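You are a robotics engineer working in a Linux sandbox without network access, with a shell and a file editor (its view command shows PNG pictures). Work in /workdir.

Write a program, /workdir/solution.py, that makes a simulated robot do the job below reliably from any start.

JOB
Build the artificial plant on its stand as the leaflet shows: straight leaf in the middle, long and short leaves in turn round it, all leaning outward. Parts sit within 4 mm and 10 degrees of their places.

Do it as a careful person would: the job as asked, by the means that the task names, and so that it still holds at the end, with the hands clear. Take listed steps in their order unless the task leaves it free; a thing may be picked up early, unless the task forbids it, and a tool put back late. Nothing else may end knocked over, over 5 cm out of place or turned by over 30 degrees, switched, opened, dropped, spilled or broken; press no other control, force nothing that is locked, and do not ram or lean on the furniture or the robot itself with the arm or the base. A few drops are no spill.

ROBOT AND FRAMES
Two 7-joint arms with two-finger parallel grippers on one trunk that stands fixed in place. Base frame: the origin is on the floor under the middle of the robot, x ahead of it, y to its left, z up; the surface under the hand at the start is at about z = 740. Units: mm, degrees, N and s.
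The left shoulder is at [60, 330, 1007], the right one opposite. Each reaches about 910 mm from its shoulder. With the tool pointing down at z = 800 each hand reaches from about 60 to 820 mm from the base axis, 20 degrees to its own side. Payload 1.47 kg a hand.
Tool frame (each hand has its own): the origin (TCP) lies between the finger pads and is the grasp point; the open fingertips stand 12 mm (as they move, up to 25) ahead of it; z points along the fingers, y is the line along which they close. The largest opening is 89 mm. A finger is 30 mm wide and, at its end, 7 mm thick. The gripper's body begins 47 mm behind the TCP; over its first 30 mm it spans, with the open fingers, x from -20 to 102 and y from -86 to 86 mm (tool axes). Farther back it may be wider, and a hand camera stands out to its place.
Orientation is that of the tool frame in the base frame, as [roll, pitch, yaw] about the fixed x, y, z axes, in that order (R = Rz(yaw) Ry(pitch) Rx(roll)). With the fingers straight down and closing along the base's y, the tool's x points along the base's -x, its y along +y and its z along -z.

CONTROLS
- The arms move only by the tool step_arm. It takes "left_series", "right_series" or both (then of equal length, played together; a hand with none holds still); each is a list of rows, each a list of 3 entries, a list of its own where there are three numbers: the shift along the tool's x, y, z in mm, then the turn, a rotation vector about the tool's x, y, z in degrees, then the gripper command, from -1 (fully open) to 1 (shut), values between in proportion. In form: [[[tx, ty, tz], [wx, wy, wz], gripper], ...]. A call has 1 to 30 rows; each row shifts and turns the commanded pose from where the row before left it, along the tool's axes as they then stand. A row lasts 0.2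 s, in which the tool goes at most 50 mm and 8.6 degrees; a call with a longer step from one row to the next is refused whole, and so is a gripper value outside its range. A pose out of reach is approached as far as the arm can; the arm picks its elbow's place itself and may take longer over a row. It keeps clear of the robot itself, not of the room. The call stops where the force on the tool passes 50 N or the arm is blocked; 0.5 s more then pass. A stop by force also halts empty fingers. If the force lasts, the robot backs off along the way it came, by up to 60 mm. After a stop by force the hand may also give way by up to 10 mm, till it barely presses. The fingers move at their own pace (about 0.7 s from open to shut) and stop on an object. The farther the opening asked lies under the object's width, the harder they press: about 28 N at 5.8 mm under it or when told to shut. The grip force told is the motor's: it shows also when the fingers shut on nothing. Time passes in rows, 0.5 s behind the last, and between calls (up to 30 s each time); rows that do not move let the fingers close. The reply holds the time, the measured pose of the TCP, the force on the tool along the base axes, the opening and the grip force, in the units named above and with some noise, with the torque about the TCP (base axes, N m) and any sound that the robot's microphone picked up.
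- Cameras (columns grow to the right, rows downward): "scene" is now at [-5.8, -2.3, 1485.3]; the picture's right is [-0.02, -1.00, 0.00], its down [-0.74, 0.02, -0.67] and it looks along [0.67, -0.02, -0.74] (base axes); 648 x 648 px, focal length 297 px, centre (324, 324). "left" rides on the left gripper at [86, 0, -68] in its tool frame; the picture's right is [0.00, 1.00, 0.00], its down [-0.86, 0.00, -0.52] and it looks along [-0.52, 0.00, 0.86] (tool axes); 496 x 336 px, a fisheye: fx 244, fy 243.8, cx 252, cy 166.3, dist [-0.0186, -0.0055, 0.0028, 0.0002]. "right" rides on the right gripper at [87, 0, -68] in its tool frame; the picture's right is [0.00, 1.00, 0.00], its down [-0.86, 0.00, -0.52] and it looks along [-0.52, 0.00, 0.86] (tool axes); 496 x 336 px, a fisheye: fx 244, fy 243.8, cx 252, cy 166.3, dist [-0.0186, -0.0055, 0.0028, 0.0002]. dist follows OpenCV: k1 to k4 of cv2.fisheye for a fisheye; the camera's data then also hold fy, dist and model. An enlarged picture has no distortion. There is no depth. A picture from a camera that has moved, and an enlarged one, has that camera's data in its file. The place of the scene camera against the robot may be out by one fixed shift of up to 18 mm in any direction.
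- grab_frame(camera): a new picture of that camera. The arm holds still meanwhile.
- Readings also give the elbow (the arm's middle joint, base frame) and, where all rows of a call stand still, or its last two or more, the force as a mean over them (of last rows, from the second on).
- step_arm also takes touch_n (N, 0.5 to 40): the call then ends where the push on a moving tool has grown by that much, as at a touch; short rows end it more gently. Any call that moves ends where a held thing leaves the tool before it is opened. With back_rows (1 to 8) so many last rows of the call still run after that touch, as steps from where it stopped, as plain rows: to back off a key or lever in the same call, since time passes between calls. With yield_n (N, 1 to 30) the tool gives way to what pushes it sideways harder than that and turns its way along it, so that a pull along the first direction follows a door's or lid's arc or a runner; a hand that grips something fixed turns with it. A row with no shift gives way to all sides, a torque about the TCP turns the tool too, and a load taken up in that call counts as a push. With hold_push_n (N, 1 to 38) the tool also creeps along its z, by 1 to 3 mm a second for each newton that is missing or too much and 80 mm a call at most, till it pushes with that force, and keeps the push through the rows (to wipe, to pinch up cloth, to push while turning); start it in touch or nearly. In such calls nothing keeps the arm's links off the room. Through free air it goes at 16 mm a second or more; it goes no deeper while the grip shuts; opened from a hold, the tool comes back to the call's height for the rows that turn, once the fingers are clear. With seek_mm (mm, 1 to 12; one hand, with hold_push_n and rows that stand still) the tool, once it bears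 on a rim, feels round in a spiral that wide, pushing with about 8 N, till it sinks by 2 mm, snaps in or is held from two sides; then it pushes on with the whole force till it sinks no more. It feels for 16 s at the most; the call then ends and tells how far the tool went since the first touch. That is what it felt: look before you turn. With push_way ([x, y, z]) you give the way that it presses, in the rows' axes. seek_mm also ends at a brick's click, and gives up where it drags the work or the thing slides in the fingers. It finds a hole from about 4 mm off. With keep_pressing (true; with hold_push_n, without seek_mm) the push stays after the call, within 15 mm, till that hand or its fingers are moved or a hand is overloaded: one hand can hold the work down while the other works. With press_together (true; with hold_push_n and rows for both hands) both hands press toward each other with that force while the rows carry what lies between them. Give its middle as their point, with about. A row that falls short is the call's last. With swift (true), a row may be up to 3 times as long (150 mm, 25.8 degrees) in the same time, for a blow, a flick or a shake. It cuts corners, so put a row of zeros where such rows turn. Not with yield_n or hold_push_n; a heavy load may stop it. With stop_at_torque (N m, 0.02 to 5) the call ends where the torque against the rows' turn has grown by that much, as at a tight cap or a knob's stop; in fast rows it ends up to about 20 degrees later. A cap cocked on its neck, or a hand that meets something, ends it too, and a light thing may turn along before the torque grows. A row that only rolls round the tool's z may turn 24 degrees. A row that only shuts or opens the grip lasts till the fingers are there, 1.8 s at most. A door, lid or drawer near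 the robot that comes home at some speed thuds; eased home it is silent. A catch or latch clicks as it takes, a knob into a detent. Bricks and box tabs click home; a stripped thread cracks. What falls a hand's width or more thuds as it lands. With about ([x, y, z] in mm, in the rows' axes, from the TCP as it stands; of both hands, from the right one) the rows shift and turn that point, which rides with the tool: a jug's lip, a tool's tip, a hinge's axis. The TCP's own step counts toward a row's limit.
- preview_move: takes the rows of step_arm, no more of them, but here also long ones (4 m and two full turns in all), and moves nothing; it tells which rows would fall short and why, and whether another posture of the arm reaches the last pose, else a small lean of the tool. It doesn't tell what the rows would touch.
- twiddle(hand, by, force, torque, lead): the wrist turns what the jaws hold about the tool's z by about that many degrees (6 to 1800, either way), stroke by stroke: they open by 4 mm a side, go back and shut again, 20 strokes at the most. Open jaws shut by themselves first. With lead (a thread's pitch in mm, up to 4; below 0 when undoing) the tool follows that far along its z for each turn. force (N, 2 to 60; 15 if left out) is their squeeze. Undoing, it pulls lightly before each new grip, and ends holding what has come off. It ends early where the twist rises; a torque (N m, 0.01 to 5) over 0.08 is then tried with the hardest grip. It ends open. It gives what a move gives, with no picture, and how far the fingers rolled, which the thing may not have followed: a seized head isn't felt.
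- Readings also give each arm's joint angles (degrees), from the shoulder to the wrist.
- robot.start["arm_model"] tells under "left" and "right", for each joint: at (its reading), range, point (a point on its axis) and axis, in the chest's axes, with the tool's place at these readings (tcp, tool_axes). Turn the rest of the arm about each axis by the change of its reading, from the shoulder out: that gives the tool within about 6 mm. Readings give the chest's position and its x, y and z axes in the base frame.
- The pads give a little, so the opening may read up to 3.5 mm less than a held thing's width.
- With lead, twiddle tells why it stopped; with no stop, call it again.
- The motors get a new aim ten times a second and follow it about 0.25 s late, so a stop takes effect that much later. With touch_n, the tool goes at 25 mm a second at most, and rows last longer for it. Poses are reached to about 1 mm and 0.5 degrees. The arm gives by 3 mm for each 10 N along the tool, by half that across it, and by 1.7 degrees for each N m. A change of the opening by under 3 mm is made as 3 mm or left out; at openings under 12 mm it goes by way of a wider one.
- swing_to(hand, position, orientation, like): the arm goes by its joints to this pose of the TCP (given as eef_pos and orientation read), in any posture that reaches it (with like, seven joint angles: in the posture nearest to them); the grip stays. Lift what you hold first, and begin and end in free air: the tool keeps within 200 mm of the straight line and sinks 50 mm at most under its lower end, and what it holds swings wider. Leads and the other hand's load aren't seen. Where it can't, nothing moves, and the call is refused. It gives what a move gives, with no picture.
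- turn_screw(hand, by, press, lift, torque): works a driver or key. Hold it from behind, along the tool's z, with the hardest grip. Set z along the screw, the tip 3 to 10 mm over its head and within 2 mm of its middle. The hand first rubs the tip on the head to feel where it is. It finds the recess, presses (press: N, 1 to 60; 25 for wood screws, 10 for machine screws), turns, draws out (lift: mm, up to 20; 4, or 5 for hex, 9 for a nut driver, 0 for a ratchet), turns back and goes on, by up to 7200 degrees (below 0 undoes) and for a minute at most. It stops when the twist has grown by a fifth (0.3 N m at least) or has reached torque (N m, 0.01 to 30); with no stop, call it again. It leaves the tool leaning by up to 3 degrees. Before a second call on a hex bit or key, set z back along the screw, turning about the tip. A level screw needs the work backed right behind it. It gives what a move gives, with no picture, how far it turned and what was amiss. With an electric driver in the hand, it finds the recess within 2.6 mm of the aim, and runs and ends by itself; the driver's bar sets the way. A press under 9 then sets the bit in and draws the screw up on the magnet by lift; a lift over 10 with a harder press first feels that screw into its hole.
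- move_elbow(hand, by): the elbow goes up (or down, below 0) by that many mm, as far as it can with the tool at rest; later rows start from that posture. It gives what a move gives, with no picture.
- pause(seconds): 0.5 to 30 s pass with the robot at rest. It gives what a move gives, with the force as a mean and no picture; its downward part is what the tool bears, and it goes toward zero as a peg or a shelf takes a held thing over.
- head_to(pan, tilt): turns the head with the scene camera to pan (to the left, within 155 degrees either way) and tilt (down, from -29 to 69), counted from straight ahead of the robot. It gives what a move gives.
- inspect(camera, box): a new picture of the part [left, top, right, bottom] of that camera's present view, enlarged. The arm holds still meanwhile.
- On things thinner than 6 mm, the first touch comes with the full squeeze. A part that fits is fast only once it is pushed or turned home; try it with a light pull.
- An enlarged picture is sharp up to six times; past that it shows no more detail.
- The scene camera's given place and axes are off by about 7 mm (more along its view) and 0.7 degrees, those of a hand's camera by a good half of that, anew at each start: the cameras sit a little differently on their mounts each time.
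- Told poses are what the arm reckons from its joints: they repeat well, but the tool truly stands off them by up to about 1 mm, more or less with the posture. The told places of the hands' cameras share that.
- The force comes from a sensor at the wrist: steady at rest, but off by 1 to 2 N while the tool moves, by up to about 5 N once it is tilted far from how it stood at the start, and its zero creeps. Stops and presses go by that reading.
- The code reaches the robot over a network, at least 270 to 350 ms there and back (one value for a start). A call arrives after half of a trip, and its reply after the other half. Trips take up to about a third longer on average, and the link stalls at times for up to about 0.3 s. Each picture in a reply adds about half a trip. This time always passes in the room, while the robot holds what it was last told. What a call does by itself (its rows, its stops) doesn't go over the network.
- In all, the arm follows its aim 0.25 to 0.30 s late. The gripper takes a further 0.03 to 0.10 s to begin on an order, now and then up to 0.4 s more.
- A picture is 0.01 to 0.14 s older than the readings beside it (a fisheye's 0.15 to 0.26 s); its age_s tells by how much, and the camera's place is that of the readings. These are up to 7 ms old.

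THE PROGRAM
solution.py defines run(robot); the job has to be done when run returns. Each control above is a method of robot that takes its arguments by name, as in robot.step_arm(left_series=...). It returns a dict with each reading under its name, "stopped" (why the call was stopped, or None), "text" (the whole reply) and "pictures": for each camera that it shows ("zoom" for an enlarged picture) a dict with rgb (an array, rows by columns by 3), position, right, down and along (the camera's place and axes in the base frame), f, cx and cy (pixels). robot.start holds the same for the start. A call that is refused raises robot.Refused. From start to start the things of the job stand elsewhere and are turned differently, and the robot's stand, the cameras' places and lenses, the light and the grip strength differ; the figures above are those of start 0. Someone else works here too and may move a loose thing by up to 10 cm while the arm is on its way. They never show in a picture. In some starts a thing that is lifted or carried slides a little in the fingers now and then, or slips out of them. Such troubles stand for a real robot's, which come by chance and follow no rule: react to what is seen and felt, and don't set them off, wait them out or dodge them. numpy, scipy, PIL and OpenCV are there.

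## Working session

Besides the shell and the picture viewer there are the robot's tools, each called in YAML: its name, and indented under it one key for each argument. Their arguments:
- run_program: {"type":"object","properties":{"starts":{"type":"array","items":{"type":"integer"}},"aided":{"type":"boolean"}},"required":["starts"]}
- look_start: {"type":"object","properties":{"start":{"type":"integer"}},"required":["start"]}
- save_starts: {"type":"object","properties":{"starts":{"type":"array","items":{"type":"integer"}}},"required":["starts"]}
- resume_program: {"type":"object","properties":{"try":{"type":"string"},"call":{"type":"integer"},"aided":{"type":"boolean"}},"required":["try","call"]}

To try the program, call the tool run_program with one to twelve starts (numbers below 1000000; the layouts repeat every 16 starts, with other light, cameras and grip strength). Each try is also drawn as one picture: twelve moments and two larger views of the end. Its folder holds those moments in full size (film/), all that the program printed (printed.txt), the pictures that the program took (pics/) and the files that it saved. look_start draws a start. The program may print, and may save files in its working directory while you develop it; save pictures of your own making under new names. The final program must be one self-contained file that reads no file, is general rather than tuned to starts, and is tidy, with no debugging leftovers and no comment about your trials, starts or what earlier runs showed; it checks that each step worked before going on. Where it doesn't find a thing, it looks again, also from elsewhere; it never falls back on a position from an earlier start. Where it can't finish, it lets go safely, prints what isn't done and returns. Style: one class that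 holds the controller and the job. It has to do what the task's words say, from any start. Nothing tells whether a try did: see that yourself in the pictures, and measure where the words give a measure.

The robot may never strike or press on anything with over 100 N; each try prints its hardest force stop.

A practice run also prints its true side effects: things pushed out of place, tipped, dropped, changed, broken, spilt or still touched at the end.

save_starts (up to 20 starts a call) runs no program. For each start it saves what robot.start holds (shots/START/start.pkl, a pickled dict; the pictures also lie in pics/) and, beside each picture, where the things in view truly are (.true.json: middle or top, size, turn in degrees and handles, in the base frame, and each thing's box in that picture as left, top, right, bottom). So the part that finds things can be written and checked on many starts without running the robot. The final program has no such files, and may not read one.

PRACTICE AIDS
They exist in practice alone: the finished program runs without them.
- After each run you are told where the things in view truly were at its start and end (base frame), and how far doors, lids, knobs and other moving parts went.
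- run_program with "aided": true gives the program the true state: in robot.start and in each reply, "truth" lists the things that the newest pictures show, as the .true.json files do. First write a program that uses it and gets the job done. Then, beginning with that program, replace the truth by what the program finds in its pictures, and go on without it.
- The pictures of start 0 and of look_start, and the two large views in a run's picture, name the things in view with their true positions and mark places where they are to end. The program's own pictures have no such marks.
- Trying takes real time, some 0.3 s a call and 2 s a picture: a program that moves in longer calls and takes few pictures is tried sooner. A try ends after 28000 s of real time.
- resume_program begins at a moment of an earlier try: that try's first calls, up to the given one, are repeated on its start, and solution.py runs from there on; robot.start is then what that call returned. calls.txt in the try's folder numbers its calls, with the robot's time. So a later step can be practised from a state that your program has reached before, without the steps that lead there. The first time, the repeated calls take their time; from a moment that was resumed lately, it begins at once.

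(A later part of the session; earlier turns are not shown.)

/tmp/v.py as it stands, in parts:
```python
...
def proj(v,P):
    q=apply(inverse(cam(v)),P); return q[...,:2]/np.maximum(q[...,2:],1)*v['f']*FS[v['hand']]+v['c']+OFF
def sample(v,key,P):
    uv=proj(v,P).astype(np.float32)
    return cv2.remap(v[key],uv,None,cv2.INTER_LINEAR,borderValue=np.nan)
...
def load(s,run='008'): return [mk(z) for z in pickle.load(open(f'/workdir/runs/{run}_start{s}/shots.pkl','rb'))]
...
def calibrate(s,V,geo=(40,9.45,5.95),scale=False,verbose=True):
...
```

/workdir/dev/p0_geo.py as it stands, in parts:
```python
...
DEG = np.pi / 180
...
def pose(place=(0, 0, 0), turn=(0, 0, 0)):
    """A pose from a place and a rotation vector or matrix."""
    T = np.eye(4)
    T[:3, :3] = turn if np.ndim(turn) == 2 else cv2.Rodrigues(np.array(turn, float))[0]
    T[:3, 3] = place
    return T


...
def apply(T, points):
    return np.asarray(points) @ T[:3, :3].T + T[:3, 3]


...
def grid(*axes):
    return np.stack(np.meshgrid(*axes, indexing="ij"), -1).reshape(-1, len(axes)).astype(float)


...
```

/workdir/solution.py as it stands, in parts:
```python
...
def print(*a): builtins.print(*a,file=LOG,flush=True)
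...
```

View /tmp/s.png

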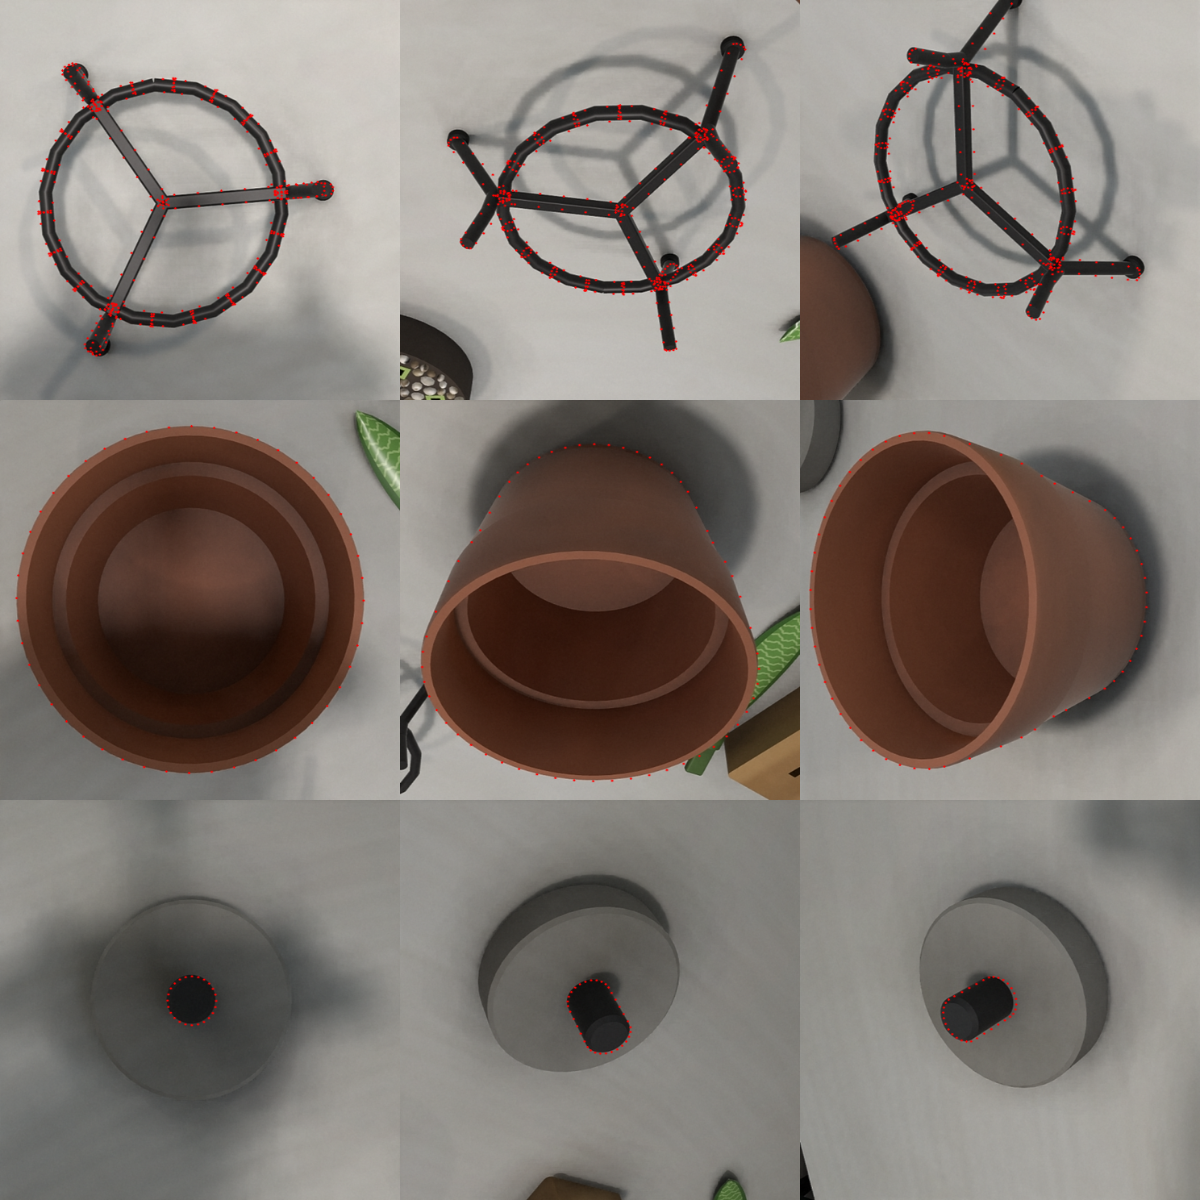

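```bash
cd /workdir
cat > /tmp/t.py <<'E'
exec(open('/tmp/v.py').read())
V=load(2); calibrate(2,V)
T=pose([924,-32,740],Z*-1*DEG)
def board(x0,a): 
    g=grid(np.arange(300,-10,-1.),np.arange(225,-225,-1.)); P=np.c_[x0+g[:,0]*np.cos(a),g[:,1],g[:,0]*np.sin(a)]
    return apply(T,P).reshape(310,450,3)
S=[v for v in V if v['tag']=='survey']
best=[]
for x0 in np.arange(-105,-85,2):
  for a in np.arange(58,80,1.):
    P=board(x0,a*DEG)[::3,::3]; A=np.array([sample(v,'red',P)-sample(v,'green',P) for v in S]); best.append((np.nanmean(np.nanvar(A,0)[(np.isfinite(A).sum(0)>1)]),x0,a))
print(sorted(best)[:3]); _,x0,a=min(best); P=board(x0,a*DEG)
out=[]
for v in [V[1],S[5],S[12]]:
    im=cv2.remap(v['rgb'][...,::-1],proj(v,P).astype(np.float32),None,cv2.INTER_LINEAR); out.append(im)
for key in('red','green'):
    A=np.nan_to_num(np.nanmedian([sample(v,key,P) for v in S],0)); A=cv2.GaussianBlur(A,(0,0),4)
    n,l,st,c=cv2.connectedComponentsWithStats(np.uint8(A>.4)); print(key,[(round(225-c[i,0]),round(300-c[i,1]),int(st[i,4])) for i in range(1,n)])
g=grid(np.arange(1150,200,-2.),np.arange(760,-760,-2.)); P=np.c_[g,np.full(len(g),740.)].reshape(475,760,3)
A=np.array([np.where(np.isfinite(sample(v,'red',P))[...,None],cv2.remap(v['rgb'][...,::-1],proj(v,P).astype(np.float32),None,cv2.INTER_LINEAR),np.nan) for v in S])
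m=np.uint8(np.nan_to_num(np.nanmedian(A,0))); n=cv2.applyColorMap(np.uint8(np.isfinite(A[...,0]).sum(0)*30),cv2.COLORMAP_JET)
top=np.zeros((310,1520,3),np.uint8); top[:,:1350]=np.hstack(out)
cv2.imwrite('/tmp/s.png',np.vstack([top,np.hstack([m,n])]))
# table corners from the scene camera
for s in (0,1,2,3,5,7,8,10,12,14,15):
    v=load(s)[3]; L=-v['dark']; F=sample(dict(v,L=L),'L',P); ref=np.nanmedian(F[200:330,200:560]); m=np.uint8(np.nan_to_num(F)>ref-.55)
    print(s,[1150-2*int(np.nonzero(m[:,c])[0].max()) for c in (230,380,530)])
E
python /tmp/t.py 2>/dev/null
```

```text
2 disc [ 0.61  0.39 -1.26] 0.1 L [-0.25  3.57  1.03] [-0.29 -0.05 -0.55] R [ 4.14 -4.72 -8.62] [ 0.23 -0.12  0.08] [-0.  0.] [0.] rms 0.39 0.03 sz 0.01 0.01
[(np.float32(0.0037715663), np.int64(-99), np.float64(60.0)), (np.float32(0.004086691), np.int64(-97), np.float64(61.0)), (np.float32(0.004935662), np.int64(-101), np.float64(59.0))]
red [(83, 202, 1320), (-172, 196, 16), (-1, 186, 224), (-81, 187, 117), (-89, 170, 58), (-121, 102, 50), (-160, 103, 9), (-102, 70, 32), (166, 65, 20), (-20, 51, 1076)]
green [(-20, 95, 1366), (-141, 104, 393), (170, 93, 45), (80, 90, 54), (-113, 85, 287), (-170, 86, 80), (159, 75, 26), (-111, 51, 411), (-171, 51, 371), (-141, 35, 159)]
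0 [280, 276, 274]
1 [224, 226, 226]
2 [244, 244, 242]
3 [212, 212, 210]
5 [214, 214, 216]
7 [204, 204, 202]
8 [272, 272, 272]
10 [222, 222, 222]
12 [226, 226, 222]
14 [220, 222, 216]
15 [230, 230, 228]
```

View /tmp/s.png

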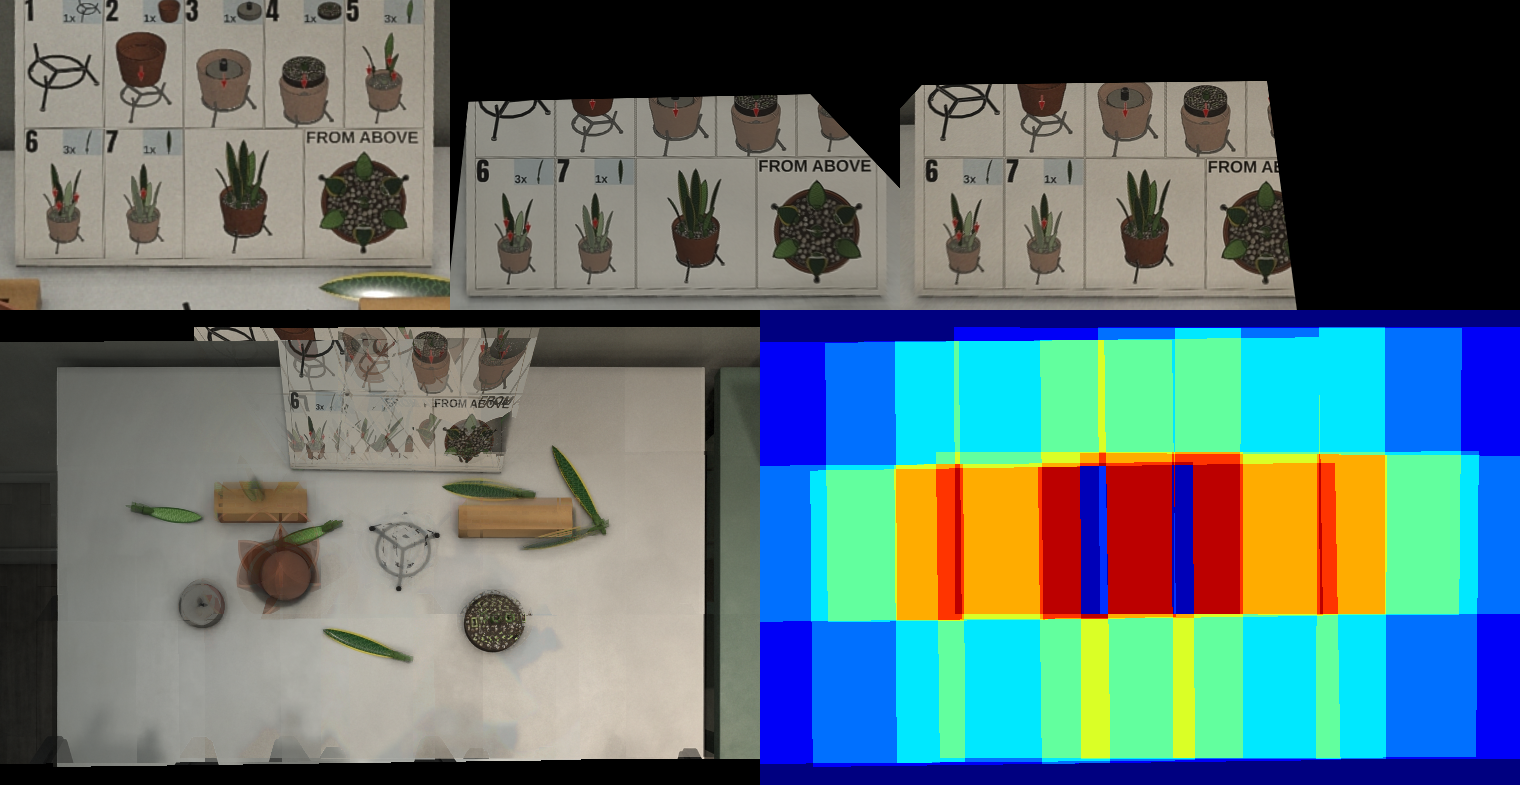

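```bash
cd /workdir; ls; ls dev runs; ls /tmp/*.py
```

```text
dev
pics
runs
shots
solution.py
start0
dev:
base.py
kin.py
p0_geo.py
sheet.py

runs:
002_start1
003_start2
004_start2
005_start2
006_start2
006_start4
006_start5
007_start0
007_start2
008_start0
008_start1
008_start10
008_start12
008_start14
008_start15
008_start2
008_start3
008_start5
008_start7
008_start8
/tmp/a.py
/tmp/b.py
/tmp/shape.py
/tmp/shape2.py
/tmp/t.py
/tmp/v.py
```

```bash
cd /workdir; cp /tmp/v.py /tmp/shape.py /tmp/shape2.py dev/ 2>/dev/null; cat dev/p0_geo.py; echo -------; cat dev/v.py; echo ------; cat dev/kin.py
```

```text
"""Builds the artificial plant: stand, pot, weight, pebble disc, then seven leaves.

Lengths are in mm and angles in radians; a pose is a 4 x 4 matrix in the base frame.
"""
import cv2
import numpy as np
from scipy import ndimage
from scipy.spatial import cKDTree
from scipy.spatial.transform import Rotation

X, Y, Z = np.eye(3)
DEG = np.pi / 180
TABLE = 740.0
SIDE = {"left": 1.0, "right": -1.0}
OTHER = {"left": "right", "right": "left"}


def unit(v):
    v = np.asarray(v, float)
    return v / np.maximum(np.linalg.norm(v, axis=-1, keepdims=True), 1e-12)


def pose(place=(0, 0, 0), turn=(0, 0, 0)):
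    """A pose from a place and a rotation vector or matrix."""
    T = np.eye(4)
    T[:3, :3] = turn if np.ndim(turn) == 2 else cv2.Rodrigues(np.array(turn, float))[0]
    T[:3, 3] = place
    return T


def facing(place, z, x):
    """A pose whose z axis is z and whose x axis is as near to x as it can be."""
    z = unit(z)
    y = unit(np.cross(z, x))
    return pose(place, np.column_stack([np.cross(y, z), y, z]))


def inverse(T):
    return pose(-T[:3, :3].T @ T[:3, 3], T[:3, :3].T)


def apply(T, points):
    return np.asarray(points) @ T[:3, :3].T + T[:3, 3]


def shifted(T, by):
    return pose(by) @ T


def turn_of(T):
    return Rotation.from_matrix(T[:3, :3]).as_rotvec()


def heading(angle):
    return np.array([np.cos(angle), np.sin(angle), 0.0])


def yaw_of(T):
    return np.arctan2(T[1, 0], T[0, 0])


def grid(*axes):
    return np.stack(np.meshgrid(*axes, indexing="ij"), -1).reshape(-1, len(axes)).astype(float)


def circle(radius, height, count=24):
    a = np.arange(count) * 2 * np.pi / count
    return np.column_stack([radius * np.cos(a), radius * np.sin(a), np.full(count, float(height))])


def loft(rings):
    """The convex edges of the solid through these rings, each as middle and two face normals."""
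    rings = np.asarray(rings, float)
    ahead = np.roll(rings, -1, 1)
    sides = unit(np.cross(ahead[1:] - rings[:-1], rings[1:] - ahead[:-1]))
    caps = unit(np.cross(rings, ahead).sum(1))[:, None] + np.zeros_like(rings)
    faces = np.concatenate([-caps[:1], sides, caps[-1:]])
    edges = np.concatenate([
        np.concatenate([(rings[1:] + rings[:-1]) / 2, np.roll(sides, 1, 1), sides, rings[1:] - rings[:-1]], -1),
        np.concatenate([(rings + ahead) / 2, faces[1:], faces[:-1], ahead - rings], -1)]).reshape(-1, 4, 3)
    return edges[(np.cross(edges[:, 1], edges[:, 2]) * unit(edges[:, 3])).sum(1) > 1e-3, :3]


def painted(points, outward):
    """Edges of a patch of colour on a level face, in the form that loft gives."""
    return np.stack([points, 0.02 * outward + Z, 0.02 * outward - Z], 1)


def placed(T, edges):
    edges = edges @ T[:3, :3].T
    edges[:, 0] += T[:3, 3]
    return edges
-------
exec(open('/workdir/dev/p0_geo.py').read())
import pickle
np.set_printoptions(suppress=True,precision=2,linewidth=160)
def mk(z):
    L=np.log(cv2.GaussianBlur(z['rgb'].astype(np.float32),(0,0),.7)+12)
    g=2.5*L[...,1]-1.5*L[...,0]-L[...,2]
    return dict(hand=z['cam'],told=pose(z['position'],Rotation.from_matrix(np.column_stack([z['right'],z['down'],z['along']])).as_matrix()),f=z['f'],c=np.array([z['cx'],z['cy']]),
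      green=np.clip((g-.1)/.45,0,1),red=np.clip(-g/.3,0,1),dark=-L.mean(2),rgb=z['rgb'],tag=z['tag'],truth=z['truth'])
FIX={h:np.eye(4) for h in('left','right','scene')}; FS={h:1. for h in FIX}; OFF=-0.5; FREE=1e-3
def cam(v): return v['told']@FIX[v['hand']]
def proj(v,P):
    q=apply(inverse(cam(v)),P); return q[...,:2]/np.maximum(q[...,2:],1)*v['f']*FS[v['hand']]+v['c']+OFF
def sample(v,key,P):
    uv=proj(v,P).astype(np.float32)
    return cv2.remap(v[key],uv,None,cv2.INTER_LINEAR,borderValue=np.nan)
def outline(v,E):
    ray=unit(E[:,0]-cam(v)[:3,3]); a=(E[:,1]*ray).sum(1); b=(E[:,2]*ray).sum(1); k=a*b<0
    return E[k,0],unit(E[k,1]*abs(b[k,None])+E[k,2]*abs(a[k,None])),k
def edges(v,key,E,r):
    P,m,k=outline(v,E); s=np.linspace(-r,r,17)
    F=sample(v,key,P[:,None]+m[:,None]*s[:,None])
    D=np.nan_to_num(F[:,:-2]-F[:,2:]); i=np.argmax(D*(1-.5*(s[1:-1]/r)**2),1)
    W=np.maximum(D,0)**2*(abs(np.arange(15)-i[:,None])<=2)
    off=(W*s[1:-1]).sum(1)/(W.sum(1)+1e-9); st=np.nan_to_num(F[np.arange(len(i)),np.maximum(i-1,0)]-F[np.arange(len(i)),np.minimum(i+3,16)])
    return P,m,off,np.clip(st,0,1),k
def fit(E,T,views,key,radii,slack):
    for r in radii:
        W=placed(T,E); c=T[:3,3]
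        P,m,off,st=[np.concatenate(a) for a in zip(*[edges(v,key,W,r)[:4] for v in views])]
        J=np.hstack([m,np.cross(P-c,m)])*slack; d=np.zeros(6)
        for _ in range(3):
            w=st**2/(1+((off-J@d)/(r/4))**2)
            d=np.linalg.solve(J.T@(J*w[:,None])+np.eye(6)*(r/4)**2,J.T@(w*off))
        d=d*slack; T=pose(c+d[:3],pose(turn=d[3:])[:3,:3]@T[:3,:3])
    return T,np.mean(st*(abs(off)<r/2))
def frames(R=40,a=9.5,b=6):
    u=np.linspace(-.7,.7,5); P=[];N=[]
    for k in range(6):
        T=pose(turn=Z*k*60*DEG)
        for n,t,dn,dt in((X,Y,b,a),(-X,Y,b,a),(Y,X,a,b),(-Y,X,a,b)):
            P.append(apply(T,R*X+n*dn+t*dt*u[:,None])); N.append(np.tile(T[:3,:3]@n,(5,1)))
    return painted(np.vstack(P),np.vstack(N))
def load(s,run='008'): return [mk(z) for z in pickle.load(open(f'/workdir/runs/{run}_start{s}/shots.pkl','rb'))]
def truth(s): return pickle.load(open(f'/workdir/runs/008_start{s}/truth.pkl','rb'))
def draw(v,W,im=None,col=(0,0,255),k=1):
    im=cv2.resize(v['rgb'][...,::-1],None,fx=k,fy=k) if im is None else im
    for p in proj(v,outline(v,W)[0]):
        if abs(p).max()<3000: cv2.circle(im,tuple(np.int32((p+.5)*k*16-8).tolist()),12,col,-1,cv2.LINE_AA,4)
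    return im
def calibrate(s,V,geo=(40,9.45,5.95),scale=False,verbose=True):
    for h in FIX: FIX[h]=np.eye(4); FS[h]=1.
    t=[t for t in truth(s) if t['name']=='pebble disc'][0]; E=frames(*geo)
    V=[v for v in V if v['tag']=='cal']; obs=[]
    for v in V:
        T0=pose([*t['centre'][:2],765],Z*(t['yaw']+30)*DEG)
        best=max((fit(E,shifted(T0,[dx,dy,0]),[v],'green',[5,3,2],np.array([5,5,5,0,0,.1])) for dx in(-5,0,5) for dy in(-5,0,5)),key=lambda a:a[1])
        T,sc=fit(E,best[0],[v],'green',[2,1.5,1,1,1],np.array([5,5,5,.05,.05,.1]))
        P,m,off,st,k=edges(v,'green',placed(T,E),1); w=st>.5
        obs.append(proj(v,apply(T,circle(geo[0],0,6))))
    from scipy.optimize import least_squares
    def res(x):
        FIX['left']=pose(x[4:7],x[7:10]); FIX['right']=pose(x[10:13],x[13:16]); FS['left'],FS['right']=1+x[16:18]*scale
        P=apply(pose(x[:3],Z*x[3]),circle(geo[0]+x[18],0,6)); r=[]
        for v,o in zip(V,obs):
            e=(proj(v,P)-o)/v['f']*np.linalg.norm(cam(v)[:3,3]-x[:3]); r+=[e.mean(0)/.6,(e-e.mean(0)).ravel()/.15]
        return np.concatenate(r+[x[4:7]/4,x[7:10]/.01,x[10:13]/4,x[13:16]/.01,x[16:18]/.02,x[18:]/FREE])
    o=least_squares(res,np.r_[t['centre'][:2],765,(t['yaw']+30)*DEG,np.zeros(15)]); x=o.x; r=res(x)[:14*len(V)].reshape(-1,14)
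    if verbose: print(s,'disc',x[:3]-[*t['centre'][:2],765],round(x[3]/DEG-t['yaw']-30,1),'L',x[4:7],x[7:10]/DEG,'R',x[10:13],x[13:16]/DEG,x[16:18]*100,x[18:],'rms %.2f %.2f'%(.6*r[:,:2].std(),.15*r[:,2:].std()),'sz %.2f %.2f'%(off[w&(np.arange(120)%20<10)].mean(),off[w&(np.arange(120)%20>=10)].mean()))
    return pose(x[:3],Z*x[3])
------
def rotm(axis,ang):
    x,y,z=axis; K=np.array([[0,-z,y],[z,0,-x],[-y,x,0]])
    return np.eye(3)+np.sin(ang)[:,None,None]*K+(1-np.cos(ang))[:,None,None]*(K@K)
class Kin:
    def __init__(s,start,h):
        m=start['arm_model'][h]; c=np.array(start['chest position'],float)
        s.at=np.radians(m['at']); s.lim=np.radians(m['range']); s.pt=np.array(m['point'])+c; s.ax=np.array([unit(a) for a in m['axis']])
        s.tcp=np.array(m['tcp'])+c; s.R=Rot.from_matrix(np.array(m['tool_axes']).T).as_matrix()
    def fk(s,q):
        q=np.atleast_2d(q); n=len(q); R=np.tile(np.eye(3),(n,1,1)); t=np.zeros((n,3)); P=[];A=[]
        for i in range(7):
            P.append(R@s.pt[i]+t); A.append(R@s.ax[i])
            Ri=rotm(s.ax[i],q[:,i]-s.at[i]); t=t+(R@(s.pt[i]-Ri@s.pt[i])[...,None])[...,0]; R=R@Ri
        return R@s.tcp+t,R@s.R,np.stack(P,1),np.stack(A,1)
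    def ik(s,p,R,q,it=60):
        q=np.array(np.atleast_2d(q),float)
        for k in range(it):
            pp,RR,P,A=s.fk(q)
            e=np.concatenate([(p-pp)/200,Rot.from_matrix(R@RR.transpose(0,2,1)).as_rotvec()],1)
            J=np.concatenate([np.cross(A,pp[:,None]-P)/200,A],2).transpose(0,2,1)
            dq=(J.transpose(0,2,1)@np.linalg.solve(J@J.transpose(0,2,1)+0.003*np.eye(6),e[...,None]))[...,0]
            dq*=np.minimum(1,0.3/np.maximum(1e-9,abs(dq).max(1)))[:,None]
            q=np.clip(q+dq,s.lim[:,0]+.03,s.lim[:,1]-.03)
        return q,np.linalg.norm(e,axis=1)*200
```

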